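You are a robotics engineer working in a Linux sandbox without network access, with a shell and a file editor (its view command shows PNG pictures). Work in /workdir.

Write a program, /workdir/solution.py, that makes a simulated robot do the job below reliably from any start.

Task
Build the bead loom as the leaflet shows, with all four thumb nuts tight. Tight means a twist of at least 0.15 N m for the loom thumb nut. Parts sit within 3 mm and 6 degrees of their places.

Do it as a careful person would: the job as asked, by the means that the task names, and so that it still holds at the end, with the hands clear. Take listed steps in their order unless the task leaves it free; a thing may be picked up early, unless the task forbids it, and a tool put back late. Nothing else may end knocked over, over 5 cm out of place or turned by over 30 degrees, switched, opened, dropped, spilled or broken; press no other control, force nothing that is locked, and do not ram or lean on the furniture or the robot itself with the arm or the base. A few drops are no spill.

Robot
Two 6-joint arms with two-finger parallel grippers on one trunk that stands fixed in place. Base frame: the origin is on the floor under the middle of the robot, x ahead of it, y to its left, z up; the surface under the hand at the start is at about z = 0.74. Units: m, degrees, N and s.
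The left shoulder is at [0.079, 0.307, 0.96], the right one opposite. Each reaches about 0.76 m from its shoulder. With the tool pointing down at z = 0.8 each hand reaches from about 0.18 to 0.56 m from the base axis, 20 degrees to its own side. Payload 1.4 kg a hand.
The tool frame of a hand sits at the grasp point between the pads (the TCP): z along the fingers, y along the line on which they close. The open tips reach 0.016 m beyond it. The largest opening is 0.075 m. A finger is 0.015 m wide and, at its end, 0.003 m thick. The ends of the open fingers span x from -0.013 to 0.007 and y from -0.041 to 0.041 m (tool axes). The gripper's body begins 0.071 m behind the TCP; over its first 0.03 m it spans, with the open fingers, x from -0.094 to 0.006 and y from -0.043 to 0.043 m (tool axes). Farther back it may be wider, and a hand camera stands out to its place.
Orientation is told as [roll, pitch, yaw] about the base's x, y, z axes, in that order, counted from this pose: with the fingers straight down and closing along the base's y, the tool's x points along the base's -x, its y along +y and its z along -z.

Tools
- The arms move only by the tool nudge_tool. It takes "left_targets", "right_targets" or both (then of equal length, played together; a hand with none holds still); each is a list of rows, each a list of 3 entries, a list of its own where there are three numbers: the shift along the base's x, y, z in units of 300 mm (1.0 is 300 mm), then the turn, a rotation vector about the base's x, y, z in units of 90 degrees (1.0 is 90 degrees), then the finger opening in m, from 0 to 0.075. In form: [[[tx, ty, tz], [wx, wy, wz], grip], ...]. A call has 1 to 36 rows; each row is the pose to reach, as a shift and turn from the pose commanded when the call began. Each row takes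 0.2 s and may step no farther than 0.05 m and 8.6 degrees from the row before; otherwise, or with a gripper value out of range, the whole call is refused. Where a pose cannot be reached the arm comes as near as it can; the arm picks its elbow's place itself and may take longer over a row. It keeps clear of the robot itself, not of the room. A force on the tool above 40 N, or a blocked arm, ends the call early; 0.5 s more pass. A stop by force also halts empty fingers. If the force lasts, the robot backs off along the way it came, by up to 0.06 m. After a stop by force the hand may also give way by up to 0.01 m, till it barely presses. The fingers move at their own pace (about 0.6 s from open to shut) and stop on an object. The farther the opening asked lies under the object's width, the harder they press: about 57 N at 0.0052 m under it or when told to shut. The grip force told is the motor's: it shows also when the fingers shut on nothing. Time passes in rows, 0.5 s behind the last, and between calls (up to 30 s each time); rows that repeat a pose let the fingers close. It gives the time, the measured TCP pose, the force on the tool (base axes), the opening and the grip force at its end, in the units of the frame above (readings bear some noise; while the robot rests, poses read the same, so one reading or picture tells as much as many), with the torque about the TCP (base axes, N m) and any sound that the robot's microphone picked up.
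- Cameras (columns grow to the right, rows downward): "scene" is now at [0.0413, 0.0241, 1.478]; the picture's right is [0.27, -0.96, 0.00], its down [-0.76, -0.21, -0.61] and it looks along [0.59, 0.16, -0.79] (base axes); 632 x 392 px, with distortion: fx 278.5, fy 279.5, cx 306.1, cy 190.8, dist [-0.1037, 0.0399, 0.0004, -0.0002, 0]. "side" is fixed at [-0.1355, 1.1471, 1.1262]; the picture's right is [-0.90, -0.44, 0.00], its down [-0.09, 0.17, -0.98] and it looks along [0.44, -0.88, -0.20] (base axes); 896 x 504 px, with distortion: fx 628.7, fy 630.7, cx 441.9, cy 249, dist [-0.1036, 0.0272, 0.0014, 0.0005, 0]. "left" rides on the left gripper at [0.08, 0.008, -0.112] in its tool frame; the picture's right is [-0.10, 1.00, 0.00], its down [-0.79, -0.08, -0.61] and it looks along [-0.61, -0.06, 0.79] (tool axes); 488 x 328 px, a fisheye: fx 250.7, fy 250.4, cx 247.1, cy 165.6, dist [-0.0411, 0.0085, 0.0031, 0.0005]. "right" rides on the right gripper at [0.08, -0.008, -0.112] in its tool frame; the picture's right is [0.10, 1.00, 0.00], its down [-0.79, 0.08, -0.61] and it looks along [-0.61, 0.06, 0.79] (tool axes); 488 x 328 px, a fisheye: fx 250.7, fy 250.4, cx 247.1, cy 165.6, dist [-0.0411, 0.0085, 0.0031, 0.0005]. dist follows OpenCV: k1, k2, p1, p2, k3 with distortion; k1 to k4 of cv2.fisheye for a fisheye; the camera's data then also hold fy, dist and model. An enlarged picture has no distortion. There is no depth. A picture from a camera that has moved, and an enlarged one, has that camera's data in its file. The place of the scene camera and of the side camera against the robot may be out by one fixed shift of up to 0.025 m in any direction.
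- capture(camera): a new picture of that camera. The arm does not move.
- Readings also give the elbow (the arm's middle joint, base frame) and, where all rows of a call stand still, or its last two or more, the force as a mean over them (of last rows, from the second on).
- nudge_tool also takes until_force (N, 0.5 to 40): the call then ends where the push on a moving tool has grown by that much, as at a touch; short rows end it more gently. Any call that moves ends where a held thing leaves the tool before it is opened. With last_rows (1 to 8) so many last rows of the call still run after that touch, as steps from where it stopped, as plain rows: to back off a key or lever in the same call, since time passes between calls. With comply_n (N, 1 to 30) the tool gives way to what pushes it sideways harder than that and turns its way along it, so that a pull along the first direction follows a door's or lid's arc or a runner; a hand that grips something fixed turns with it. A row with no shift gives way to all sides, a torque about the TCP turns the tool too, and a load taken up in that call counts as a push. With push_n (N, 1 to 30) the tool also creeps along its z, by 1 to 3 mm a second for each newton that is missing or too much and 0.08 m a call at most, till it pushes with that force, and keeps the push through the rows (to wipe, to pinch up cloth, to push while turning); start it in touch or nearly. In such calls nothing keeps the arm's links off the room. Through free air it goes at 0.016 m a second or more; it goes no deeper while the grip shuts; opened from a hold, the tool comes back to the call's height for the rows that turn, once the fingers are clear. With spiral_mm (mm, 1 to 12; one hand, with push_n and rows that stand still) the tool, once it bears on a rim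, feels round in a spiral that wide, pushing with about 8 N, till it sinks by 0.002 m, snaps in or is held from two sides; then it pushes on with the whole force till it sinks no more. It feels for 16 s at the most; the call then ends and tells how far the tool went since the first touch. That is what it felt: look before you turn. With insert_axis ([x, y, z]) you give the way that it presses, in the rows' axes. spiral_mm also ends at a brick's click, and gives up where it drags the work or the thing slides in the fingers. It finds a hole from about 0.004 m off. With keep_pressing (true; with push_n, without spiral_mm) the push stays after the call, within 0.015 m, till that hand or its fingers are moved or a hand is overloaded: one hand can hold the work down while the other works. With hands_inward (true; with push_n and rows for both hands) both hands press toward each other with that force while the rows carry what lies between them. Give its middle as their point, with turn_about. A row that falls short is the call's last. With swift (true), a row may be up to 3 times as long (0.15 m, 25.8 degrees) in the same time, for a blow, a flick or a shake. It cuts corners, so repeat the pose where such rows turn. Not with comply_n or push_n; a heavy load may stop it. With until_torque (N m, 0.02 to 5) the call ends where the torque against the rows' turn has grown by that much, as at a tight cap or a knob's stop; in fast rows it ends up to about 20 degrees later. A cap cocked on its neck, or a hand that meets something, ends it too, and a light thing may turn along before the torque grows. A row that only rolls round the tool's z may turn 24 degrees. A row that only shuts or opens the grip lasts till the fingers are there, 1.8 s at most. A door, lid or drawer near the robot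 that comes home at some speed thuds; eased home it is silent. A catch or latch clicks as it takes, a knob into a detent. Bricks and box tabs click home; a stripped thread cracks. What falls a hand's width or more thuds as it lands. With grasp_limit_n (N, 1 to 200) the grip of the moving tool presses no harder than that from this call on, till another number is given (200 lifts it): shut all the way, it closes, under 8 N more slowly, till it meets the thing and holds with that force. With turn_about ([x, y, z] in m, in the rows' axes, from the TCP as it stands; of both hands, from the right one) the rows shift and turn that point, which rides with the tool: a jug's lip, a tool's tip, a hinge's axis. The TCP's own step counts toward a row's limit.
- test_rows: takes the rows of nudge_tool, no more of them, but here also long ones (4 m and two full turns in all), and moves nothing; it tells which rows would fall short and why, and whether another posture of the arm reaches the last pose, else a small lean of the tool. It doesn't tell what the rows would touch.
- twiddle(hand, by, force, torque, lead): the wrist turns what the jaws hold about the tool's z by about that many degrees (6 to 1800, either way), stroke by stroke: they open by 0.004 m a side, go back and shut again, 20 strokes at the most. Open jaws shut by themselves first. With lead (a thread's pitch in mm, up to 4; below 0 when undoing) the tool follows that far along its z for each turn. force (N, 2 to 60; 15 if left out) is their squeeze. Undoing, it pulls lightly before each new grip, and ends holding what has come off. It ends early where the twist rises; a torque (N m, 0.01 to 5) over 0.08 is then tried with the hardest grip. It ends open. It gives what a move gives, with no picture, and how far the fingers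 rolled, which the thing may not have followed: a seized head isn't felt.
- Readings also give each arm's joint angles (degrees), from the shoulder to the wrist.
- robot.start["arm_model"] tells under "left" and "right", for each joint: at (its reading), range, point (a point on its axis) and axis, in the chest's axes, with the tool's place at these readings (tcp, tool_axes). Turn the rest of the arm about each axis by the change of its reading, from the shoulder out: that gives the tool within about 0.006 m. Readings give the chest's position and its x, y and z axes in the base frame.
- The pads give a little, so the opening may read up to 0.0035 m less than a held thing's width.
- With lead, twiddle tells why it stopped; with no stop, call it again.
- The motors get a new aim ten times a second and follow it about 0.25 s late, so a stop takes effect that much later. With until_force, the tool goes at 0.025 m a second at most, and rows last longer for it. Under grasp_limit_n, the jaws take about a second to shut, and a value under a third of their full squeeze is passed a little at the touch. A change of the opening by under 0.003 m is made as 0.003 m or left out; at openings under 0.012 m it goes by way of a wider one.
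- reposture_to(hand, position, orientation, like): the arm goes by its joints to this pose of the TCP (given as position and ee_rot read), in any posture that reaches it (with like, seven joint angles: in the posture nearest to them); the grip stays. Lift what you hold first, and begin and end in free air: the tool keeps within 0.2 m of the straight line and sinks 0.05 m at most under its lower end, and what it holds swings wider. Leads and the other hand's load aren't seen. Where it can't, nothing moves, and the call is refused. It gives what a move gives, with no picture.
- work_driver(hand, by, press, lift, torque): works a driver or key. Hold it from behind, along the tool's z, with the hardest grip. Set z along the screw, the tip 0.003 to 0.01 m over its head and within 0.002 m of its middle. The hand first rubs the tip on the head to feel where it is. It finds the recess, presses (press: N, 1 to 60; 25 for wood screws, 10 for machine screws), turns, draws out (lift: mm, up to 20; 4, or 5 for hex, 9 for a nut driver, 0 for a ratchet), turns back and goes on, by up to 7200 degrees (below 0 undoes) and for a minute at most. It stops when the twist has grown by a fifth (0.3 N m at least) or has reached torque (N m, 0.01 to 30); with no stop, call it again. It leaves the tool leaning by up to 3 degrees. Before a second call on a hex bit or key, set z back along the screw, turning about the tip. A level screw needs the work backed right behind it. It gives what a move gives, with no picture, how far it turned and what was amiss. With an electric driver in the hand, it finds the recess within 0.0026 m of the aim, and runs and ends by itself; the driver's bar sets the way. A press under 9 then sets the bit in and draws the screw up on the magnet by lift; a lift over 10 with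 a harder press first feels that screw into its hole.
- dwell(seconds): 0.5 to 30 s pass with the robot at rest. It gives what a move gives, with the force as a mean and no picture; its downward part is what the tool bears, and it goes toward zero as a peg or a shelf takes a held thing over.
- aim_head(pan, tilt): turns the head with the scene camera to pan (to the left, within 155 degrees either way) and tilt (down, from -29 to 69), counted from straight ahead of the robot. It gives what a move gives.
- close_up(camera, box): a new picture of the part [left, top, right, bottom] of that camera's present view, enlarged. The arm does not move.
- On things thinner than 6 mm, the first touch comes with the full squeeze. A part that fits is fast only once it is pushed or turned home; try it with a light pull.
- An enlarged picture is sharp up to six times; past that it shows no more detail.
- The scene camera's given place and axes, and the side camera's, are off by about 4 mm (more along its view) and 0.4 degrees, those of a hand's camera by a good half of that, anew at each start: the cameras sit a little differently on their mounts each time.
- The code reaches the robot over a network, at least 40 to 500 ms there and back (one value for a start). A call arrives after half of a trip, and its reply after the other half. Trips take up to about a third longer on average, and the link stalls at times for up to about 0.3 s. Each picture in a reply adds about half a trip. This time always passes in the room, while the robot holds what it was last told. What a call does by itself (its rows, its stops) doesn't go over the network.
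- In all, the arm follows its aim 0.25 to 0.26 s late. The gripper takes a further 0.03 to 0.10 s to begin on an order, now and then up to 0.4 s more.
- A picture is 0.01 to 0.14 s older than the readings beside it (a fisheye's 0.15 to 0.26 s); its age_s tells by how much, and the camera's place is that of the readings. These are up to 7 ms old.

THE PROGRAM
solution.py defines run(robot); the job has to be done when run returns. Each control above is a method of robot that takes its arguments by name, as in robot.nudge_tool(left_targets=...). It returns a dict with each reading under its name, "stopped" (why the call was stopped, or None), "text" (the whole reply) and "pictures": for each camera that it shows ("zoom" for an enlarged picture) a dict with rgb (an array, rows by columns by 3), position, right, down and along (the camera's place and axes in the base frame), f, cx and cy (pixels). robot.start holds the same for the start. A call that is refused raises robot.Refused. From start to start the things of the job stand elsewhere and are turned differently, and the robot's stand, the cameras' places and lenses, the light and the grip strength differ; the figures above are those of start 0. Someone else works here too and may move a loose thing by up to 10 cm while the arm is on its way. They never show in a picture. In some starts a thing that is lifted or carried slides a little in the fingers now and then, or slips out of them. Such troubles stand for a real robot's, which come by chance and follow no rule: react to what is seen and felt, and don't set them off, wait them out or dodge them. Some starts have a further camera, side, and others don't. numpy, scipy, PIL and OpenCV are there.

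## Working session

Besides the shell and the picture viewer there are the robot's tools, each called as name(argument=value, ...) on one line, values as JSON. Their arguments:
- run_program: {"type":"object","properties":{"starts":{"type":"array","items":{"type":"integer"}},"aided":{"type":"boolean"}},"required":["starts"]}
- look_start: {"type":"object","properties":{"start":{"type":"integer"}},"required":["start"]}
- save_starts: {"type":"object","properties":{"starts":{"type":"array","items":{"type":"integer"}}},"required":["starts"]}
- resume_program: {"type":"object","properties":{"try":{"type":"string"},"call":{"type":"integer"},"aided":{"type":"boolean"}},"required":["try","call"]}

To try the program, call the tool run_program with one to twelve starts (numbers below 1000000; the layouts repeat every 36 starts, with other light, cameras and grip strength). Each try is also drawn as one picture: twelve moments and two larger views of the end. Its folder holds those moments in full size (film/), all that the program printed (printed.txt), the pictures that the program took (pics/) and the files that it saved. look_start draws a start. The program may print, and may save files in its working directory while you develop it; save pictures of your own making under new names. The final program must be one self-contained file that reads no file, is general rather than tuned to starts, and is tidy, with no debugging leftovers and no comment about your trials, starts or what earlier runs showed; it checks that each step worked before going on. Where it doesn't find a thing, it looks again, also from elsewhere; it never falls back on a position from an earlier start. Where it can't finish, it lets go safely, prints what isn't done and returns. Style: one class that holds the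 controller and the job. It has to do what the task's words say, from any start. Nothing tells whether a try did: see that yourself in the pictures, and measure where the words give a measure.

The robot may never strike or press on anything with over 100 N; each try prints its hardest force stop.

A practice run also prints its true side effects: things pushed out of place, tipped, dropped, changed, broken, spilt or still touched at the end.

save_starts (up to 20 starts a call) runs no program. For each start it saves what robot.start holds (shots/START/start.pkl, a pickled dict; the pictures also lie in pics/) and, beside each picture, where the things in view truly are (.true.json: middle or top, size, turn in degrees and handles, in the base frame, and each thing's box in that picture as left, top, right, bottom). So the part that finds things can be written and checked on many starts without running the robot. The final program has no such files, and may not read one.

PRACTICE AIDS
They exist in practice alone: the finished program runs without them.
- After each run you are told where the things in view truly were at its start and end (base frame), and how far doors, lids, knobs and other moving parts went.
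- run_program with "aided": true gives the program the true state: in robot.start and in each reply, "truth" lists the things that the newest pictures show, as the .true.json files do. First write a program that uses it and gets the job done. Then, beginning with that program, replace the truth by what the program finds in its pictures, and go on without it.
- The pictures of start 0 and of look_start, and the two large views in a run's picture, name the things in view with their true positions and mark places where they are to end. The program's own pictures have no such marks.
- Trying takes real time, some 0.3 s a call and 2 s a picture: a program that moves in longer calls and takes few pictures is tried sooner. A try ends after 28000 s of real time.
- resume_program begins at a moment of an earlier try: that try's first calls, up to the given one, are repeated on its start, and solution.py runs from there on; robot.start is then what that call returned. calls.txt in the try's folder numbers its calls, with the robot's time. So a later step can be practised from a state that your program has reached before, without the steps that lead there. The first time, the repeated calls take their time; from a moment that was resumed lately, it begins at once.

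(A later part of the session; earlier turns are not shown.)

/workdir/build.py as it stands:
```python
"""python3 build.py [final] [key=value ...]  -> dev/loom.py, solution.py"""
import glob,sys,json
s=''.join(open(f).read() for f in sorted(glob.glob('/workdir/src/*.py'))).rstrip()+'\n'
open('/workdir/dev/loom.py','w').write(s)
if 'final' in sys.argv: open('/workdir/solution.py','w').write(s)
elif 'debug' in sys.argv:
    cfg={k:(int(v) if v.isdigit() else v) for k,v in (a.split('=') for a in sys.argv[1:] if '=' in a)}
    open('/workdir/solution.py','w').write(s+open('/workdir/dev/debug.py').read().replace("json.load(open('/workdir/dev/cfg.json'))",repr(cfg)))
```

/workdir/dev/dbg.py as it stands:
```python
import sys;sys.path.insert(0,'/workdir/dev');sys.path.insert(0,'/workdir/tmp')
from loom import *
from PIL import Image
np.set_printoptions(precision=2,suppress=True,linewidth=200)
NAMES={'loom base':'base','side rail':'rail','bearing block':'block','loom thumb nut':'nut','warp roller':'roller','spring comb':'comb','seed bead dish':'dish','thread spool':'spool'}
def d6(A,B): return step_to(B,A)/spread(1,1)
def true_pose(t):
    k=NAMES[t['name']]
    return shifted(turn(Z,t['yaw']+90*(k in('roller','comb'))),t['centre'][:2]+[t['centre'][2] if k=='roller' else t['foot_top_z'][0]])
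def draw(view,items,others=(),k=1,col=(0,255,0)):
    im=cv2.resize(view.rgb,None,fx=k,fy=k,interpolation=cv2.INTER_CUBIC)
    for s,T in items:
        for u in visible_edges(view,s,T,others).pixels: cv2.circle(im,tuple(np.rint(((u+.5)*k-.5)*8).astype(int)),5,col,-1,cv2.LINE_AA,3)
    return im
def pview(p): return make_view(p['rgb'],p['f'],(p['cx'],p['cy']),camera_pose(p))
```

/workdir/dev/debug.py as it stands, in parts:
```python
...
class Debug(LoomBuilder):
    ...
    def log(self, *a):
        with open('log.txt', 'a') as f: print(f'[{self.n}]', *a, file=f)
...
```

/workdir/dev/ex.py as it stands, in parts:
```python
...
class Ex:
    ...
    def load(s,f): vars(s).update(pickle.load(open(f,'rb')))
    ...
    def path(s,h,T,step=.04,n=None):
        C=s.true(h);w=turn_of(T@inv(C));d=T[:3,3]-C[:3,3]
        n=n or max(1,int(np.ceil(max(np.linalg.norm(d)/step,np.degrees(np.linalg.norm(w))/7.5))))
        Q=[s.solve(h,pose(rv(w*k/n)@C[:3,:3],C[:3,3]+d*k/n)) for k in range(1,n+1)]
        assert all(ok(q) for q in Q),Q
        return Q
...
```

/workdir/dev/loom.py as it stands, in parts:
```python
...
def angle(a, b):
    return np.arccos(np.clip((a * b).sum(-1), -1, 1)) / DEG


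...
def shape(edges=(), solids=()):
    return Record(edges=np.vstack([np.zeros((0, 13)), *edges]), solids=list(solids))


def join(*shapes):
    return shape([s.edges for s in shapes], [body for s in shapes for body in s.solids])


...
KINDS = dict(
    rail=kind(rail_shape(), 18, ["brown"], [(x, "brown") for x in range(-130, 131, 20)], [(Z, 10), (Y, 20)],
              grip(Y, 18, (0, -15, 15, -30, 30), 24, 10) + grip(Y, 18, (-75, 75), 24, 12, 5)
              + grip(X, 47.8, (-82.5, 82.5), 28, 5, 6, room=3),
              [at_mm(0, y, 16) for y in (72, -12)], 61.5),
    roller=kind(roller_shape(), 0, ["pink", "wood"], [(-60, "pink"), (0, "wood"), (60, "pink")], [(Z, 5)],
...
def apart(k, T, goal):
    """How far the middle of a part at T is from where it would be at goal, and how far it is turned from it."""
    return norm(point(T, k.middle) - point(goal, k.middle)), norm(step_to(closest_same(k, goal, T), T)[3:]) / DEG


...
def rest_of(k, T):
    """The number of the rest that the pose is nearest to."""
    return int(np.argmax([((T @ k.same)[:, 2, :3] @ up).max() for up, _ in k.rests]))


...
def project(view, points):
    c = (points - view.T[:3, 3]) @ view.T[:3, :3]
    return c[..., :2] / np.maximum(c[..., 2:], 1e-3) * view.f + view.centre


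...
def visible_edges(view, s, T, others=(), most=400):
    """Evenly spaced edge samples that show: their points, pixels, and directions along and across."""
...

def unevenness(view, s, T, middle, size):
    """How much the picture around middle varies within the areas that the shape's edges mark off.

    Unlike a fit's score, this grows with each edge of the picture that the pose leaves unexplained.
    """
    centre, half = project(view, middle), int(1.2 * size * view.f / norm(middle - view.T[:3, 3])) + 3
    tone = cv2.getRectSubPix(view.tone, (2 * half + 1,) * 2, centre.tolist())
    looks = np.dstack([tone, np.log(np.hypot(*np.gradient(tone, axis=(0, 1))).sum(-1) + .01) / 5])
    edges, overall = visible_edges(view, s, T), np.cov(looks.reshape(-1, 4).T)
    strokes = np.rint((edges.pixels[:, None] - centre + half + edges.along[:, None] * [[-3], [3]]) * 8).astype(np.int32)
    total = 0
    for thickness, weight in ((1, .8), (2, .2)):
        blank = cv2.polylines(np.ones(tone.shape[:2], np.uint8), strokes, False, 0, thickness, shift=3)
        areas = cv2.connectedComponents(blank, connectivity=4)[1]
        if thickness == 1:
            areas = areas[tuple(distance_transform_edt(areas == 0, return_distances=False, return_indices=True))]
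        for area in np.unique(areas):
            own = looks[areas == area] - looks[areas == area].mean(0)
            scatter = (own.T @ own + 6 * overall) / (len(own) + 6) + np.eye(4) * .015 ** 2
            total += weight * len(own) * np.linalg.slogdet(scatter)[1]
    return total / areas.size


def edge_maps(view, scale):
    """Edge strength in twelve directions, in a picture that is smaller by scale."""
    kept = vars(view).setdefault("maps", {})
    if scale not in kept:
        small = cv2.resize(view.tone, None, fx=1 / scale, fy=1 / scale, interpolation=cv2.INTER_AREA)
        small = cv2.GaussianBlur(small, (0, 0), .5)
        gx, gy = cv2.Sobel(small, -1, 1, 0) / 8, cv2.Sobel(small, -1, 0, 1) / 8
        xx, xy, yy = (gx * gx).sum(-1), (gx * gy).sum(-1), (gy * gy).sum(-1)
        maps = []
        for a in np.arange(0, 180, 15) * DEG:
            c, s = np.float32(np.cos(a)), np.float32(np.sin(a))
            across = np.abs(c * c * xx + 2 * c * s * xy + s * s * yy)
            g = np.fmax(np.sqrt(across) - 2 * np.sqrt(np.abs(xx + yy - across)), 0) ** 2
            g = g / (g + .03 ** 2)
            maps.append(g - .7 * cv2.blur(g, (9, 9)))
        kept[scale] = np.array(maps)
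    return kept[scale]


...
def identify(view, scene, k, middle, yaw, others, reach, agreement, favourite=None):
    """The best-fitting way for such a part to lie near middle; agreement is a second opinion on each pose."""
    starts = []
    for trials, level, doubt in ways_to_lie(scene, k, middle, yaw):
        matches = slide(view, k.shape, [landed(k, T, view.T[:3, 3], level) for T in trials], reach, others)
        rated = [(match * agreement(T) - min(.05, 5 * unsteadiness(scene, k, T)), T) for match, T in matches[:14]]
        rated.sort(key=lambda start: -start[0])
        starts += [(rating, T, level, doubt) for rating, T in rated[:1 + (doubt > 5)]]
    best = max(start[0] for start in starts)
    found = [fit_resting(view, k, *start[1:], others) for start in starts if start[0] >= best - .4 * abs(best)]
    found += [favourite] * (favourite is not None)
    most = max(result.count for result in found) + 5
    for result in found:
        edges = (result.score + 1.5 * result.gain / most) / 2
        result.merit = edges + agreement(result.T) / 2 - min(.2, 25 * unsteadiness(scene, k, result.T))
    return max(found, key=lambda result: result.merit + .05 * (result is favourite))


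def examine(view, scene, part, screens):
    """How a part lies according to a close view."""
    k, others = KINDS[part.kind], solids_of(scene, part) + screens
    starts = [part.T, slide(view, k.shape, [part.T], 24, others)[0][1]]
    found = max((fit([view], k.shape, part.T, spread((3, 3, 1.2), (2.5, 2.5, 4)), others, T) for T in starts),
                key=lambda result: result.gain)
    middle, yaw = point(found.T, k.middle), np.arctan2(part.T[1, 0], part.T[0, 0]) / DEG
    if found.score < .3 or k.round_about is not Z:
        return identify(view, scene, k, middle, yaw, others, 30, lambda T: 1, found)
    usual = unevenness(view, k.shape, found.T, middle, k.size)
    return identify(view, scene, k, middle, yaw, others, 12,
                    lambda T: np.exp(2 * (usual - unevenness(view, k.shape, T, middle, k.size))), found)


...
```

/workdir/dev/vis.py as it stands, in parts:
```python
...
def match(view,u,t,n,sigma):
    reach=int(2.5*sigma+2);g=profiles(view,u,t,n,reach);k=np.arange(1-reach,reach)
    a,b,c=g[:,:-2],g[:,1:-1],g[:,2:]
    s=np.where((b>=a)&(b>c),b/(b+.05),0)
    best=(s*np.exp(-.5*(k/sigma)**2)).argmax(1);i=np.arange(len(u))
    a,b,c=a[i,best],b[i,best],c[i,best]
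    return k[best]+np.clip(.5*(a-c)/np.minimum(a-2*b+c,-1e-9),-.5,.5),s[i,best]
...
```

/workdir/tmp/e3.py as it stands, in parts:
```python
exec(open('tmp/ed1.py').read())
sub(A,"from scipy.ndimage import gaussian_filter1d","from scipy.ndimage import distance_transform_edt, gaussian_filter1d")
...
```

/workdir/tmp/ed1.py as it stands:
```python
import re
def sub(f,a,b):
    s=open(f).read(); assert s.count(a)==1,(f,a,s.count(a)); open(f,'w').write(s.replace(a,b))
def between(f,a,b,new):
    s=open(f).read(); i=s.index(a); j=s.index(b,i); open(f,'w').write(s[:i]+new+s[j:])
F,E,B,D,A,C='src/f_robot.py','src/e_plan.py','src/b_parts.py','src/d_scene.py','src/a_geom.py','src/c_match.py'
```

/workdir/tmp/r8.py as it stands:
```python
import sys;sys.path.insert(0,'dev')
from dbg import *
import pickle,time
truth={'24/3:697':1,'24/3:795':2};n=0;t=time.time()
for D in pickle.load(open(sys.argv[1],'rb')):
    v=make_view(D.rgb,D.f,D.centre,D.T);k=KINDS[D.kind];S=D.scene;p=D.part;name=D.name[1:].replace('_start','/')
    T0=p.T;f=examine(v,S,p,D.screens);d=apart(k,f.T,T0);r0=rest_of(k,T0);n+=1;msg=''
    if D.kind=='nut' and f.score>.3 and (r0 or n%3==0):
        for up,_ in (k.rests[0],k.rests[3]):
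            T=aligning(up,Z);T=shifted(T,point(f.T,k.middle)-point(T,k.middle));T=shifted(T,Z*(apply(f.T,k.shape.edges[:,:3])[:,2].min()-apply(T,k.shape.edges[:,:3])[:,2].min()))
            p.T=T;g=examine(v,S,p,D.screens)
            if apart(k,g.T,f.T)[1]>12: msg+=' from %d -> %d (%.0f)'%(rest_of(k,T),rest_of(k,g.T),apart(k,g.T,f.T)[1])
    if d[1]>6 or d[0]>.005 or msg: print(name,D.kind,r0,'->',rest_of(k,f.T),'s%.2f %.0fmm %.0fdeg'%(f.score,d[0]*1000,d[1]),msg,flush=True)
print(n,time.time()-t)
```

```bash
cd /workdir; cat > tmp/r10.py <<'E'
import sys;sys.path.insert(0,'dev')
from dbg import *
import pickle
D=pickle.load(open('tmp/cA.pkl','rb'))+pickle.load(open('tmp/cB.pkl','rb'))
for d in D:
    k=KINDS[d['kind']];c=d['c']
    b=max(range(len(c)),key=lambda i:c[i]['merit']+.05*(i==0))
    a=apart(k,c[b]['T'],d['T0'])
    if d['tag']=='own' and (a[0]>.005 or a[1]>6):
        print(d['name'],d['kind'],'believed',rest_of(k,d['T0']),'tilt %.0f'%angle(d['T0'][:3,2],Z))
        for i in sorted({0,b}|set(sorted(range(len(c)),key=lambda i:-c[i]['merit'])[:3])):
            x=c[i];e=apart(k,x['T'],d['T0'])
            print('   ',i,'*'*(i==b),'rest',rest_of(k,x['T']),'tilt %3.0f'%angle(x['T'][:3,2],Z),'%4.1fmm %3.0f  s%.2f g%.0f n%.0f u'%(e[0]*1e3,e[1],x['score'],x['gain'],x['count']),x['u'],'st%.1f m%.2f'%(x['st']*1e3,x['merit']))
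E
python3 tmp/r10.py
```

```text
24/19:669 nut believed 1 tilt 54
    0  rest 1 tilt  54  0.7mm   0  s0.54 g11 n47 u [0. 0.] st0.0 m0.92
    1  rest 1 tilt  43  1.7mm  12  s0.54 g11 n49 u [ 0.08 -0.12] st0.0 m0.95
    2 * rest 1 tilt  45  1.4mm   9  s0.54 g11 n48 u [ 0.12 -0.06] st0.0 m1.01
    4  rest 1 tilt  40  2.0mm  14  s0.53 g10 n51 u [ 0.12 -0.16] st0.0 m0.97
24/19:684 nut believed 1 tilt 54
    0  rest 1 tilt  54  0.8mm   0  s0.51 g9 n48 u [0. 0.] st0.0 m0.87
    1 * rest 1 tilt  38  2.3mm  16  s0.50 g8 n52 u [ 0.21 -0.1 ] st0.0 m1.03
    4  rest 1 tilt  61  0.9mm   8  s0.49 g9 n50 u [ 0.07 -0.13] st0.0 m0.90
24/19:729 nut believed 1 tilt 54
    0  rest 1 tilt  54  0.4mm   0  s0.05 g0 n48 u [0. 0.] st0.0 m0.53
    1  rest 1 tilt  45 39.3mm  99  s0.19 g3 n29 u [-0.08 -0.02] st18.1 m0.43
    2 * rest 1 tilt  45 25.0mm  99  s0.15 g3 n48 u [-0.08 -0.02] st0.0 m0.62
24/3:553 nut believed 0 tilt 0
    0  rest 0 tilt   0  0.2mm   0  s0.52 g11 n55 u [0. 0.] st0.0 m0.89
    1 * rest 0 tilt   0 10.5mm   0  s0.52 g11 n58 u [ 0.4  -0.03] st5.7 m1.17
24/3:697 nut believed 0 tilt 0
    0  rest 0 tilt   1  0.9mm   1  s0.43 g7 n55 u [0. 0.] st0.0 m0.80
    1 * rest 1 tilt  45  2.1mm  45  s0.46 g9 n57 u [0.85 1.02] st0.0 m3.30
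24/3:795 nut believed 0 tilt 0
    0  rest 0 tilt   1  1.8mm   1  s0.36 g3 n53 u [0. 0.] st0.0 m0.71
    1  rest 1 tilt  46  2.2mm  46  s0.34 g4 n55 u [0.31 0.79] st0.0 m1.34
    2 * rest 2 tilt  90  3.5mm  90  s0.31 g5 n57 u [0.36 0.95] st0.0 m1.52
24/3:822 nut believed 2 tilt 90
    0  rest 2 tilt  90  2.2mm   0  s0.41 g7 n38 u [0. 0.] st0.0 m0.80
    6 * rest 2 tilt  90 10.4mm   1  s0.43 g9 n41 u [0.34 0.16] st6.0 m1.10
    7  rest 2 tilt  96  2.6mm   7  s0.40 g8 n38 u [0.12 0.04] st0.0 m0.92
24/3:842 nut believed 0 tilt 11
    0  rest 0 tilt  10  1.5mm   1  s0.58 g10 n53 u [0. 0.] st0.0 m0.92
    1 * rest 0 tilt   0  1.1mm  11  s0.61 g11 n50 u [0.3  0.26] st0.0 m1.34
24/5:909 nut believed 0 tilt 22
    0  rest 0 tilt  22  2.1mm   1  s0.46 g6 n58 u [0. 0.] st0.0 m0.80
    1 * rest 0 tilt   0  2.6mm  22  s0.64 g12 n52 u [0.8  0.97] st0.0 m3.11
24/5:1000 nut believed 0 tilt 22
    0  rest 0 tilt  22  2.0mm   0  s0.58 g9 n46 u [0. 0.] st0.0 m0.90
    1 * rest 0 tilt   0  2.2mm  22  s0.63 g13 n54 u [0.91 1.12] st0.0 m3.81
24/5:1094 nut believed 0 tilt 22
    0  rest 0 tilt  21  1.3mm   1  s0.39 g5 n56 u [0. 0.] st0.0 m0.75
    1 * rest 0 tilt   0  2.0mm  22  s0.54 g11 n55 u [0.97 1.07] st0.0 m4.00
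    2  rest 1 tilt  45  3.6mm  65  s0.48 g8 n54 u [ 0.11 -0.5 ] st0.0 m0.82
24/5:1186 nut believed 0 tilt 22
    0  rest 0 tilt  21  3.2mm   2  s0.56 g8 n57 u [0. 0.] st0.0 m0.88
    1 * rest 0 tilt   0  3.6mm  22  s0.66 g13 n55 u [0.93 1.07] st0.0 m3.86
24/8:90 nut believed 0 tilt 10
    0  rest 0 tilt   9  0.5mm   1  s0.56 g13 n55 u [0. 0.] st0.0 m0.93
    1  rest 0 tilt   0  1.4mm   9  s0.57 g14 n55 u [0.25 0.26] st0.0 m1.28
    4  rest 0 tilt   5  0.4mm   4  s0.57 g13 n54 u [0.17 0.16] st0.0 m1.14
    5 * rest 0 tilt   1  1.1mm  10  s0.58 g14 n56 u [0.29 0.26] st0.0 m1.33
24/9:38 dish believed 0 tilt 24
    0  rest 0 tilt  26  0.4mm   2  s0.57 g19 n117 u [0. 0.] st0.0 m0.90
    1 * rest 0 tilt  45  3.0mm  21  s0.56 g17 n112 u [0.08 0.04] st0.0 m0.96
    2  rest 0 tilt  27  1.2mm   5  s0.57 g18 n111 u [0.06 0.01] st0.0 m0.95
19/2:715 nut believed 0 tilt 0
    0  rest 0 tilt   0  0.3mm   0  s0.50 g11 n56 u [0. 0.] st0.0 m0.87
    1 * rest 0 tilt   0 10.4mm   0  s0.51 g12 n60 u [ 0.37 -0.  ] st5.7 m1.15
20/3:569 nut believed 0 tilt 0
    0  rest 0 tilt   0  0.3mm   0  s0.53 g11 n55 u [0. 0.] st0.0 m0.90
    1 * rest 0 tilt   0 10.5mm   0  s0.52 g11 n58 u [ 0.45 -0.1 ] st5.7 m1.23
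20/4:460 nut believed 0 tilt 0
    0  rest 0 tilt   0  0.2mm   0  s0.60 g14 n55 u [0. 0.] st1.8 m0.93
    1 * rest 0 tilt   0 10.4mm   0  s0.56 g11 n50 u [ 0.32 -0.31] st5.7 m1.02
    3  rest 0 tilt   7  9.6mm   7  s0.57 g11 n50 u [ 0.28 -0.35] st4.9 m0.97
20/4:695 nut believed 3 tilt 180
    0  rest 3 tilt 179  0.1mm   1  s0.53 g10 n67 u [0. 0.] st0.0 m0.87
    1 * rest 0 tilt   0  2.1mm 180  s0.62 g11 n49 u [0.09 0.66] st0.0 m1.18
20/5:845 nut believed 3 tilt 180
    0  rest 3 tilt 180  0.8mm   0  s0.57 g11 n66 u [0. 0.] st0.0 m0.90
    1 * rest 0 tilt   0  2.3mm 180  s0.66 g11 n49 u [-0.13  0.58] st0.0 m0.95
    2  rest 3 tilt 180  0.9mm   0  s0.57 g11 n66 u [-0.    0.03] st0.0 m0.90
20/7:722 nut believed 0 tilt 0
    0  rest 0 tilt   0  0.6mm   0  s0.54 g11 n53 u [0. 0.] st0.0 m0.91
    1 * rest 0 tilt   0 10.6mm   0  s0.55 g12 n56 u [ 1.21 -0.14] st5.8 m3.55
20/8:91 nut believed 0 tilt 10
    0  rest 0 tilt   8  0.5mm   1  s0.57 g13 n54 u [0. 0.] st0.0 m0.94
    1 * rest 0 tilt   0  1.3mm   9  s0.58 g14 n56 u [0.28 0.2 ] st0.0 m1.30
    2  rest 0 tilt   5  0.4mm   4  s0.57 g13 n55 u [0.13 0.16] st0.0 m1.11
```

```bash
cd /workdir; cat > tmp/r11.py <<'E'
import sys;sys.path.insert(0,'dev')
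from dbg import *
import pickle
D=pickle.load(open('tmp/cA.pkl','rb'))+pickle.load(open('tmp/cB.pkl','rb'))
fix={'24/3:697':1,'24/3:795':2,'24/3:842':1,'24/5:909':1,'24/5:1000':1,'24/5:1094':1,'24/5:1186':1,'24/8:90':5,'20/8:91':1}
truth={}
for d in D:
    if d['tag']=='own': truth[d['name']]=d['c'][fix.get(d['name'],0)]
for d in D:
    k=KINDS[d['kind']]
    for x in d['c']:
        e=apart(k,x['T'],truth[d['name']]['T']);x['ok']=e[0]<.005 and e[1]<12.5
D=[d for d in D if truth[d['name']]['score']>.3]
def ev(rule,show=False):
    bad={'own':[], 'from0':[], 'from3':[]}
    for d in D:
        c=d['c'];most=max(x['count'] for x in c[1:]+c[:1])+5
        m=[rule(x,(x['score']+1.5*x['gain']/most)/2,i==0) for i,x in enumerate(c)]
        if not c[int(np.argmax(m))]['ok']: bad[d['tag']].append(d['name']+('' if any(x['ok'] for x in c) else '(none)'))
    return bad
print({t:sum(d['tag']==t for d in D) for t in('own','from0','from3')})
for a in (.3,.5,1,2):
  for b in (.05,.1,.15,.25):
    bad=ev(lambda x,e,f:e+a*x['u'].min()-min(.2,25*x['st'])+b*f)
    print(a,b,bad['own'],len(bad['from0']),len(bad['from3']))
print(ev(lambda x,e,f:e+.5*x['u'].min()-min(.2,25*x['st'])+.1*f))
for d in D:
    if d['tag']!='own' and d['name'] in ('20/4:695','20/5:845','24/3:553','24/1:600') :
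        print(d['name'],d['tag']);k=KINDS['nut']
        for i,x in enumerate(d['c']): print('   ',i,x['ok'],'tilt %3.0f'%angle(x['T'][:3,2],Z),' s%.2f g%.0f n%.0f u'%(x['score'],x['gain'],x['count']),x['u'],'st%.1f m%.2f'%(x['st']*1e3,x['merit']))
E
python3 tmp/r11.py
```

```text
{'own': 133, 'from0': 19, 'from3': 84}
0.3 0.05 ['20/4:695'] 6 8
0.3 0.1 [] 6 9
0.3 0.15 ['24/3:795'] 8 10
0.3 0.25 ['24/3:795'] 11 28
0.5 0.05 ['20/4:695'] 8 11
0.5 0.1 [] 8 11
0.5 0.15 [] 8 11
0.5 0.25 ['24/3:795'] 11 16
1 0.05 ['20/4:695'] 8 11
1 0.1 ['20/4:695'] 8 11
1 0.15 [] 8 11
1 0.25 [] 9 12
2 0.05 ['24/3:822', '24/9:38', '20/4:695'] 8 11
2 0.1 ['24/3:822', '20/4:695'] 8 11
2 0.15 ['24/3:822', '20/4:695'] 8 11
2 0.25 [] 8 11
{'own': [], 'from0': ['24/3:822', '24/5:863', '24/5:887(none)', '20/3:763', '20/4:681(none)', '20/4:695(none)', '20/4:721', '20/5:845'], 'from3': ['24/19:669', '24/19:684', '24/3:553(none)', '24/5:1000', '19/2:715(none)', '20/3:569(none)', '20/3:763', '20/4:681(none)', '20/4:721', '20/6:519', '20/7:722(none)']}
24/3:553 from3
    0 False tilt 179  s0.35 g5 n71 u [0. 0.] st0.0 m0.72
    1 False tilt   0  s0.52 g11 n58 u [0.67 1.08] st5.7 m2.48
20/4:695 from0
    0 False tilt   0  s0.62 g11 n49 u [0. 0.] st0.0 m0.96
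    1 False tilt   0  s0.62 g11 n49 u [0.   0.01] st0.0 m0.97
20/5:845 from0
    0 False tilt   0  s0.65 g11 n49 u [0. 0.] st0.0 m0.94
    1 False tilt   0  s0.66 g11 n49 u [0.02 0.04] st0.0 m0.97
    2 True tilt 180  s0.57 g11 n66 u [ 0.17 -0.53] st0.0 m0.93
```

```bash
cd /workdir; export OMP_NUM_THREADS=1 OPENBLAS_NUM_THREADS=1; cat > tmp/e.py <<'E'
exec(open('tmp/ed1.py').read())
between(C,'def unevenness','def edge_maps','''def unevenness(view, s, T, middle, size):
    """How much the picture around middle varies within the areas that the shape's edges mark off.

    Unlike a fit's score, this grows with each edge of the picture that the pose leaves unexplained.
    It is measured twice: with the pixels on the edges shared out among the areas, and with them set apart.
    """
    centre, half = project(view, middle), int(1.2 * size * view.f / norm(middle - view.T[:3, 3])) + 3
    tone = cv2.getRectSubPix(view.tone, (2 * half + 1,) * 2, centre.tolist())
    looks = np.dstack([tone, np.log(np.hypot(*np.gradient(tone, axis=(0, 1))).sum(-1) + .01) / 5])
    edges, overall = visible_edges(view, s, T), np.cov(looks.reshape(-1, 4).T)
    strokes = np.rint((edges.pixels[:, None] - centre + half + edges.along[:, None] * [[-3], [3]]) * 8).astype(np.int32)
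    totals = np.zeros(2)
    for thickness in (1, 2):
        blank = cv2.polylines(np.ones(tone.shape[:2], np.uint8), strokes, False, 0, thickness, shift=3)
        areas = cv2.connectedComponents(blank, connectivity=4)[1]
        if thickness == 1:
            areas = areas[tuple(distance_transform_edt(areas == 0, return_distances=False, return_indices=True))]
        for area in np.unique(areas):
            own = looks[areas == area] - looks[areas == area].mean(0)
            scatter = (own.T @ own + 6 * overall) / (len(own) + 6) + np.eye(4) * .015 ** 2
            totals[thickness - 1] += len(own) * np.linalg.slogdet(scatter)[1]
    return totals / areas.size


''')
sub(D,'result.merit + .05 * (result is favourite)','result.merit + .12 * (result is favourite)')
sub(D,'np.exp(2 * (usual - unevenness(view, k.shape, T, middle, k.size))), found)','np.exp(min(usual - unevenness(view, k.shape, T, middle, k.size))), found)')
E
python3 tmp/e.py; python3 build.py; (python3 tmp/r8.py tmp/nearA.pkl > tmp/oA.txt & python3 tmp/r8.py tmp/nearB.pkl > tmp/oB.txt; wait); cat tmp/oA.txt tmp/oB.txt
```

```text
24/3:697 nut 0 -> 1 s0.46 2mm 45deg 
24/3:795 nut 0 -> 1 s0.35 2mm 45deg 
24/3:842 nut 0 -> 0 s0.61 1mm 11deg 
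24/5:863 nut 3 -> 3 s0.57 1mm 0deg  from 0 -> 0 (180)
24/5:887 nut 2 -> 2 s0.44 2mm 1deg  from 3 -> 1 (114)
24/5:909 nut 0 -> 0 s0.64 3mm 22deg 
24/5:1000 nut 0 -> 0 s0.63 2mm 22deg  from 3 -> 3 (180)
24/5:1094 nut 0 -> 0 s0.54 2mm 22deg 
24/5:1186 nut 0 -> 0 s0.66 4mm 22deg 
24/8:90 nut 0 -> 0 s0.58 1mm 10deg 
80 64.94561052322388
20/4:681 nut 2 -> 2 s0.42 0mm 2deg  from 3 -> 3 (111)
20/4:695 nut 3 -> 3 s0.53 0mm 1deg  from 0 -> 0 (180)
20/4:721 nut 2 -> 2 s0.47 0mm 0deg  from 0 -> 1 (131) from 3 -> 1 (133)
20/5:845 nut 3 -> 3 s0.57 1mm 0deg  from 0 -> 0 (180)
20/5:874 nut 2 -> 2 s0.44 0mm 0deg  from 3 -> 3 (90)
20/6:519 nut 0 -> 0 s0.58 1mm 0deg  from 3 -> 3 (180)
20/8:91 nut 0 -> 0 s0.58 1mm 10deg 
97 63.20309138298035
```

```bash
cd /workdir; export OMP_NUM_THREADS=1 OPENBLAS_NUM_THREADS=1; cat tmp/m7.py; python3 tmp/m7.py 024 | head -70; cat tmp/lg.py
```

```text
import sys,glob,re,numpy as np
sys.path.insert(0,'dev')
from loom import *
np.set_printoptions(precision=1,suppress=True,linewidth=200)
def vec(s): return [np.array(x.replace(',',' ').split(),float) for x in re.findall(r'\[([^\[\]]*)\]',s)]
rows=[]
for d in sorted(sum([glob.glob(f'runs/{t}_start*') for t in sys.argv[1].split(',')],[])):
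    cur=None
    for l in open(d+'/log.txt'):
        rest=l[l.index(']')+1:]
        if 'CARRY' in l:
            v=vec(rest);side=1 if ' left ' in l else -1
            T=forward(side,v[-1]);ray=unit(T[:3,:3]@np.array([-.08,0,.122]))
            cur=Record(run=d.split('start')[1],kind=l.split()[2],side=side,ray=ray,dips=[],sits=[],tilt=angle(T[:3,2],-Z))
            rows.append(cur)
        elif cur and ' dip ' in l:
            a=rest.split();cur.dips.append((a[2],float(a[3]),vec(rest)[0]))
        elif cur and ' sits ' in l: cur.sits.append(('True' in l,vec(rest)[0]))
for r in sorted(rows,key=lambda r:(r.kind,r.run)):
    if not r.sits: continue
    h=unit(r.ray[:2]);n=np.array([-h[1],h[0]]);s=r.sits[-1][1]
    on=[d[1] for d in r.dips if d[0]=='ON']
    print(r.kind[:3],r.run.rjust(2),'LR'[r.side<0],'slant %2.0f'%angle(r.ray,-Z),'n',len(r.dips),'in %.1f along %.1f across %.1f'%(r.dips[-1][1],r.dips[-1][2]@h,r.dips[-1][2]@n),'| sits along %.1f across %.1f z %.1f'%(s[:2]@h,s[:2]@n,s[2]),'on %.1f'%np.median(on) if on else '')
blo 13 L slant 38 n 5 in -4.4 along -0.0 across -2.1 | sits along 1.0 across -1.6 z -1.1 on -2.1
blo 13 R slant 44 n 1 in -2.8 along -0.8 across -0.3 | sits along 0.8 across -0.1 z -0.6 
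blo 13 L slant 53 n 5 in -5.8 along -0.2 across -3.0 | sits along 0.6 across -2.3 z 0.0 on -1.6
blo 13 R slant 75 n 1 in -4.8 along 0.5 across 0.6 | sits along 0.6 across 0.1 z 1.0 
blo 16 R slant 40 n 1 in -2.9 along -0.4 across -0.2 | sits along 0.1 across 0.0 z -0.8 
blo 16 L slant 24 n 2 in -2.4 along -0.2 across 0.9 | sits along 1.9 across 0.1 z 0.3 
blo 16 L slant 67 n 7 in -6.0 along -2.7 across -0.7 | sits along -0.1 across -1.1 z 2.6 on 1.2
blo 16 R slant 35 n 1 in -4.5 along 0.4 across -0.4 | sits along 0.5 across 0.4 z -0.1 
blo 19 L slant 34 n 3 in -3.7 along 1.3 across 0.4 | sits along 1.0 across 0.9 z -1.1 
blo 19 R slant 42 n 1 in -5.4 along -0.6 across 0.7 | sits along 0.1 across 0.4 z -0.7 
blo 19 L slant 81 n 1 in -4.6 along -0.9 across 0.1 | sits along 1.2 across 0.3 z 0.1 
blo 19 R slant 38 n 1 in -4.2 along 0.4 across 0.3 | sits along 0.2 across 0.5 z -1.0 
blo  3 R slant 34 n 1 in -5.4 along -0.4 across -0.1 | sits along -0.1 across -0.1 z 1.5 
blo  3 L slant 43 n 1 in -3.9 along 0.1 across 1.0 | sits along 1.9 across 0.4 z -0.7 
blo  3 R slant 55 n 1 in -4.0 along 1.4 across 0.3 | sits along 0.8 across -0.1 z 1.1 
blo  3 L slant 67 n 1 in -3.1 along 0.5 across 1.0 | sits along 1.3 across 0.2 z -0.0 
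blo  4 L slant 34 n 1 in -4.1 along 0.2 across -0.0 | sits along 0.2 across -0.5 z -0.6 
blo  4 R slant 37 n 1 in -6.3 along -0.7 across -0.1 | sits along 1.0 across -0.3 z -0.5 
blo  4 R slant 52 n 1 in -3.3 along 0.6 across 0.3 | sits along 1.0 across 0.3 z -0.7 
blo  4 L slant 74 n 2 in -5.7 along -1.5 across -1.5 | sits along 0.4 across -0.7 z -0.6 on -1.8
blo  5 R slant 42 n 1 in -6.2 along -0.1 across -0.2 | sits along 0.6 across -0.2 z -0.5 
blo  5 L slant 57 n 1 in -4.0 along -0.3 across 0.1 | sits along -1.0 across -0.3 z 0.5 
blo  5 L slant 67 n 16 in 0.8 along 4.8 across -0.0 | sits along -5.1 across -1.5 z 3.2 on -0.1
blo  5 L slant 67 n 15 in -3.1 along -2.3 across -2.1 | sits along -2.5 across -1.1 z 1.6 on -0.7
blo  5 R slant 79 n 2 in -2.4 along -0.5 across -0.8 | sits along -0.2 across -0.3 z 1.2 on -2.2
blo  8 R slant 40 n 1 in -5.4 along 0.3 across -0.1 | sits along 1.0 across -0.2 z -1.4 
blo  8 L slant 82 n 1 in -5.1 along 1.0 across -0.2 | sits along 1.1 across -0.1 z -0.5 
blo  8 R slant 34 n 1 in -3.1 along 1.3 across 0.6 | sits along -0.1 across 0.2 z -1.0 
blo  8 L slant 41 n 1 in -3.5 along -0.5 across -0.9 | sits along -0.8 across -0.6 z -0.3 
blo  9 L slant 37 n 1 in -5.0 along -1.3 across -0.5 | sits along -1.8 across 0.1 z 1.9 
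blo  9 R slant 42 n 1 in -2.8 along -0.2 across 0.5 | sits along -0.5 across 0.2 z 0.1 
blo  9 R slant 56 n 3 in -3.5 along 0.6 across -2.1 | sits along 3.7 across -0.5 z -0.9 
com 13 R slant 36 n 2 in -3.1 along -1.4 across 0.0 | sits along 1.2 across -0.2 z -0.2 on -1.8
com 13 L slant 40 n 1 in -3.8 along 0.9 across -0.8 | sits along 1.4 across 0.4 z 0.3 
com 16 R slant 38 n 1 in -6.2 along -1.1 across -0.0 | sits along -0.4 across -0.2 z -0.4 
com 16 L slant 43 n 1 in -6.8 along -1.1 across -1.0 | sits along 0.9 across 0.4 z -0.9 
com 19 L slant 36 n 1 in -6.8 along 0.5 across 0.5 | sits along 1.2 across 0.5 z -0.7 
com 19 R slant 43 n 1 in -5.2 along 0.6 across -0.8 | sits along 0.8 across -0.2 z -0.2 
com  3 R slant 35 n 1 in -4.3 along 1.5 across 0.2 | sits along 1.4 across -0.7 z -1.0 
com  3 L slant 38 n 1 in -5.9 along -0.5 across -1.0 | sits along -0.1 across 0.1 z 0.6 
com  4 L slant 34 n 1 in -3.4 along 0.8 across -0.1 | sits along 1.1 across 0.8 z -0.1 
com  4 R slant 37 n 1 in -5.2 along -0.2 across -0.6 | sits along 1.2 across -0.7 z 0.4 
com  5 L slant 33 n 1 in -6.0 along -0.9 across -0.9 | sits along 0.6 across 0.4 z -0.6 
com  5 R slant 44 n 1 in -3.2 along -1.0 across 0.3 | sits along 0.1 across 1.0 z 0.7 
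com  8 L slant 37 n 16 in -2.8 along -2.0 across -3.4 | sits along -2.8 across -0.7 z 20.1 on 0.3
com  8 R slant 42 n 1 in -5.7 along -2.3 across -0.7 | sits along -0.6 across -0.6 z -0.1 
com  8 L slant 58 n 2 in -6.7 along -0.2 across 0.1 | sits along 0.4 across 1.1 z 0.2 
com  9 L slant 38 n 1 in -6.9 along 1.5 across -0.1 | sits along -0.2 across 0.3 z -0.2 
com  9 R slant 42 n 2 in -4.7 along -0.9 across 1.4 | sits along 0.2 across -0.1 z -1.2 
dis 13 L slant 22 n 2 in -3.1 along 1.0 across -0.3 | sits along 1.3 across -1.4 z -0.2 
dis 16 R slant 25 n 2 in -3.5 along 0.2 across 0.4 | sits along 1.8 across 0.0 z 2.9 
dis  4 L slant 33 n 1 in -5.1 along 0.1 across -0.3 | sits along -0.5 across -1.0 z -0.7 
dis  5 L slant 41 n 1 in -3.7 along 0.0 across 0.4 | sits along -0.1 across -0.5 z 0.7 
dis  8 L slant 33 n 1 in -4.7 along 0.7 across -0.7 | sits along 0.2 across -0.8 z -1.6 
nut 13 L slant 32 n 5 in -3.8 along 2.2 across -1.1 | sits along 2.1 across -2.2 z -1.9 
nut 13 R slant 26 n 3 in -4.6 along 2.0 across 0.3 | sits along 1.6 across 1.0 z -0.5 
nut 13 R slant 31 n 1 in -6.0 along -1.1 across 0.5 | sits along 0.3 across 0.0 z -0.1 
nut 13 L slant 35 n 1 in -5.8 along -0.4 across 0.7 | sits along -0.2 across -0.4 z -0.7 
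nut 16 R slant 34 n 1 in -5.6 along 1.0 across 1.2 | sits along 1.1 across 0.6 z -1.4 
nut 16 L slant 47 n 1 in -5.4 along -0.2 across 1.1 | sits along 0.5 across -0.4 z -0.7 
nut 16 R slant 33 n 1 in -4.7 along -0.9 across -0.3 | sits along -0.4 across -0.2 z 0.9 
nut 16 L slant 33 n 1 in -2.7 along 0.1 across 0.4 | sits along 0.3 across 0.2 z 0.6 
nut 19 L slant 32 n 4 in -3.5 along -2.1 across 0.9 | sits along -1.2 across 1.3 z 1.0 on -0.9
nut 19 R slant 35 n 1 in -4.8 along 0.4 across 0.4 | sits along 0.4 across 0.4 z -0.6 
nut 19 R slant 38 n 1 in -4.9 along -0.9 across -1.8 | sits along -0.3 across -0.0 z -0.2 
nut  3 R slant 34 n 1 in -3.4 along -0.8 across 0.6 | sits along 0.9 across -0.4 z -1.0 
nut  3 L slant 33 n 7 in -5.0 along 2.7 across 1.5 | sits along 0.4 across 1.5 z -0.3 on -2.1
nut  3 R slant 35 n 16 in 1.7 along 0.6 across -3.2 | sits along 11.8 across 3.2 z -1.9 on 1.1
nut  3 R slant 35 n 1 in -5.5 along 0.9 across 0.1 | sits along 1.2 across 0.8 z 1.6 
nut  3 L slant 37 n 1 in -5.2 along -0.3 across -0.0 | sits along 0.7 across 0.7 z -1.4 
"""compact digest of run logs: python3 tmp/lg.py 019 [start..]"""
import sys,glob,re,numpy as np
for d in sorted(glob.glob(f'runs/{sys.argv[1]}_start*')):
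    n=d.split('start')[1]
    if sys.argv[2:] and n not in sys.argv[2:]: continue
    out=[];cur=None;t=0;rep=None
    for l in open(d+'/log.txt'):
        m=re.match(r'\[(\d+)\]\s+(\S+)(.*)',l)
        if not m: continue
        c,w,rest=m.groups()
        if w=='CARRY':
            a=rest.split();arm='L' if ' left ' in rest else 'R';to=re.search(r'-> (\S)',rest).group(1)
            cost=float(re.search(r'cost (\S+)',rest).group(1))
            out.append(f"{a[0][:3]}{to if to!='[' else '~'}{arm}"+(f'(c{cost:.0f})' if cost>3 else ''));cur=c
        elif w=='TIGHTEN': out.append('T'+rest.strip());cur=c;k=0
        elif w=='stroke':
            k+=1;out[-1]=out[-1].split('#')[0]+f'#{k}'
        elif w=='BASE': cur=c
        elif w in('held','world','near') and cur:
            v=np.array(re.search(r'\[(.*?)\]',rest).group(1).split(),float);s=float(rest.split()[0][1:])
            if np.abs(v[:3]).max()>(2 if w=='held' else 4) or np.abs(v[3:]).max()>2 or s<.3: out.append(f'<{c} {w} s{s} {" ".join(f"{x:.0f}" for x in v)}>')
        elif w=='dip':
            if rest.split()[1]=='ON': out[-1]+='x'
        elif w=='sits':
            if 'False' in rest: out[-1]+='!'
        elif w=='spiral': out.append(f'<{c} spiral{"+" if "sank" in rest else "-"}>')
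        elif w=='stop' and 'until' not in rest and 'spiral' not in rest: out.append(f'<{c} stop {rest[:70]}>')
        elif w=='SETBACK': out.append(f'!!{c} {rest[15:-2]}!!')
        elif w=='SURVEY':
            t=rest.split()[1];g=rest[rest.index('gone'):]
            if g.strip()!='gone [] new []': out.append(f'{{{c} '+re.sub(r"['\"]|, None|\.\d(?!\d)",'',g).replace('gone [] ','').replace(' new []','')+'}')
    print(f'== {n} t={t}:',' '.join(out))Exception ignored on flushing sys.stdout:
BrokenPipeError: [Errno 32] Broken pipe
```

```bash
cd /workdir; cat > tmp/h1.py <<'E'
import sys,glob,re,numpy as np,collections
R=collections.defaultdict(list)
for d in sorted(sum([glob.glob(f'runs/{t}_start*') for t in sys.argv[1].split(',')],[])):
    kind=None
    for l in open(d+'/log.txt'):
        m=re.match(r'\[(\d+)\]\s+(\S+)(.*)',l)
        if not m: continue
        c,w,rest=m.groups()
        if w=='CARRY': kind=rest.split()[0]
        if w in('TIGHTEN','BASE'): kind=w
        if w in('held','world','near') and kind: R[kind,w].append((max(float(x) for x in re.findall(r's(\d\.\d\d)',rest)),d[6:].replace('_start','/')+':'+c))
for k in sorted(R):
    v=sorted(R[k]);print(k,len(v),'med %.2f'%v[len(v)//2][0],' '.join(f'{s}@{n}' for s,n in v[:7]))
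E
python3 tmp/h1.py 024,020
```

```text
('BASE', 'world') 32 med 0.57 0.52@20/3:63 0.52@20/8:116 0.52@24/3:59 0.52@24/8:111 0.53@20/8:112 0.53@24/8:115 0.54@20/6:114
('TIGHTEN', 'held') 1 med 0.51 0.51@24/3:937
('TIGHTEN', 'world') 237 med 0.49 0.4@20/6:551 0.4@24/13:461 0.41@20/0:417 0.41@20/1:451 0.41@24/4:455 0.41@24/8:636 0.41@24/8:734
('block', 'held') 256 med 0.53 0.27@24/5:428 0.29@20/5:409 0.31@24/5:347 0.31@24/9:374 0.32@24/8:549 0.33@20/5:387 0.34@20/5:396
('block', 'near') 85 med 0.53 0.1@20/8:474 0.1@20/8:484 0.34@24/8:495 0.35@20/8:556 0.35@24/9:420 0.36@20/8:400 0.4@24/9:401
('block', 'world') 341 med 0.48 0.32@24/9:401 0.33@24/9:391 0.33@24/9:420 0.35@24/8:483 0.36@20/8:388 0.37@20/8:484 0.37@24/5:531
('comb', 'held') 116 med 0.46 0.41@20/1:221 0.41@24/13:245 0.41@24/8:258 0.41@24/8:344 0.42@20/8:262 0.42@24/16:217 0.42@24/8:260
('comb', 'near') 33 med 0.52 0.37@24/19:193 0.43@20/0:242 0.43@20/6:255 0.43@24/9:215 0.44@24/13:239 0.47@20/7:247 0.48@24/16:238
('comb', 'world') 149 med 0.46 0.39@24/4:194 0.4@24/13:254 0.41@20/3:222 0.41@20/4:199 0.41@24/3:315 0.41@24/4:218 0.41@24/5:272
('dish', 'held') 46 med 0.53 0.47@24/13:813 0.48@20/1:50 0.49@24/5:1368 0.5@20/0:765 0.5@24/16:828 0.5@24/5:1383 0.51@20/1:868
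('dish', 'near') 17 med 0.58 0.54@24/16:828 0.56@24/13:813 0.56@24/5:1368 0.57@20/1:850 0.57@20/8:67 0.57@24/9:38 0.58@20/0:765
('dish', 'world') 54 med 0.51 0.35@24/4:756 0.35@24/4:761 0.36@24/4:754 0.37@24/8:998 0.38@24/8:1000 0.38@24/8:1004 0.39@20/6:821
('nut', 'held') 271 med 0.46 0.26@24/3:801 0.27@24/3:803 0.27@24/3:811 0.27@24/5:1156 0.28@24/5:1104 0.29@24/3:705 0.29@24/5:1102
('nut', 'near') 79 med 0.53 0.16@24/19:729 0.16@24/19:739 0.18@24/19:755 0.19@24/3:1054 0.35@24/3:795 0.38@24/5:1094 0.39@24/3:822
('nut', 'world') 311 med 0.50 0.26@24/19:729 0.27@24/19:739 0.29@24/19:755 0.39@20/4:736 0.4@20/4:730 0.41@20/4:728 0.42@24/4:443
('rail', 'held') 106 med 0.51 0.37@20/1:103 0.37@20/4:84 0.37@24/13:117 0.37@24/19:99 0.37@24/4:103 0.37@24/4:80 0.38@20/7:156
('rail', 'near') 33 med 0.57 0.52@20/4:67 0.53@24/4:92 0.54@24/13:102 0.54@24/19:87 0.55@24/8:134 0.56@20/1:86 0.56@20/8:135
('rail', 'world') 139 med 0.54 0.44@20/4:103 0.44@24/4:98 0.45@20/4:111 0.45@24/4:100 0.46@20/4:105 0.46@24/5:155 0.47@20/5:163
('roller', 'held') 100 med 0.44 0.29@24/16:199 0.32@20/4:172 0.33@20/5:223 0.33@24/9:203 0.34@20/5:221 0.34@24/13:198 0.34@24/5:247
('roller', 'near') 35 med 0.49 0.08@20/6:220 0.18@24/5:217 0.45@20/3:175 0.45@20/4:150 0.45@20/5:209 0.45@24/13:182 0.45@24/3:270
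('roller', 'world') 135 med 0.50 0.22@24/9:167 0.32@20/6:220 0.37@24/5:217 0.41@20/5:232 0.42@20/3:196 0.42@20/5:223 0.42@24/3:284
('spool', 'held') 40 med 0.51 0.32@24/5:1406 0.42@24/3:45 0.43@24/19:51 0.44@20/3:49 0.44@20/6:51 0.46@20/8:53 0.46@24/16:52
('spool', 'near') 23 med 0.60 0.08@20/0:44 0.47@24/5:1395 0.48@24/13:844 0.48@24/8:1016 0.49@20/7:846 0.49@24/16:861 0.51@20/0:793
('spool', 'world') 63 med 0.51 0.38@24/4:787 0.39@24/5:1406 0.4@24/13:856 0.4@24/4:781 0.41@24/4:779 0.44@24/5:1403 0.45@20/1:897
```

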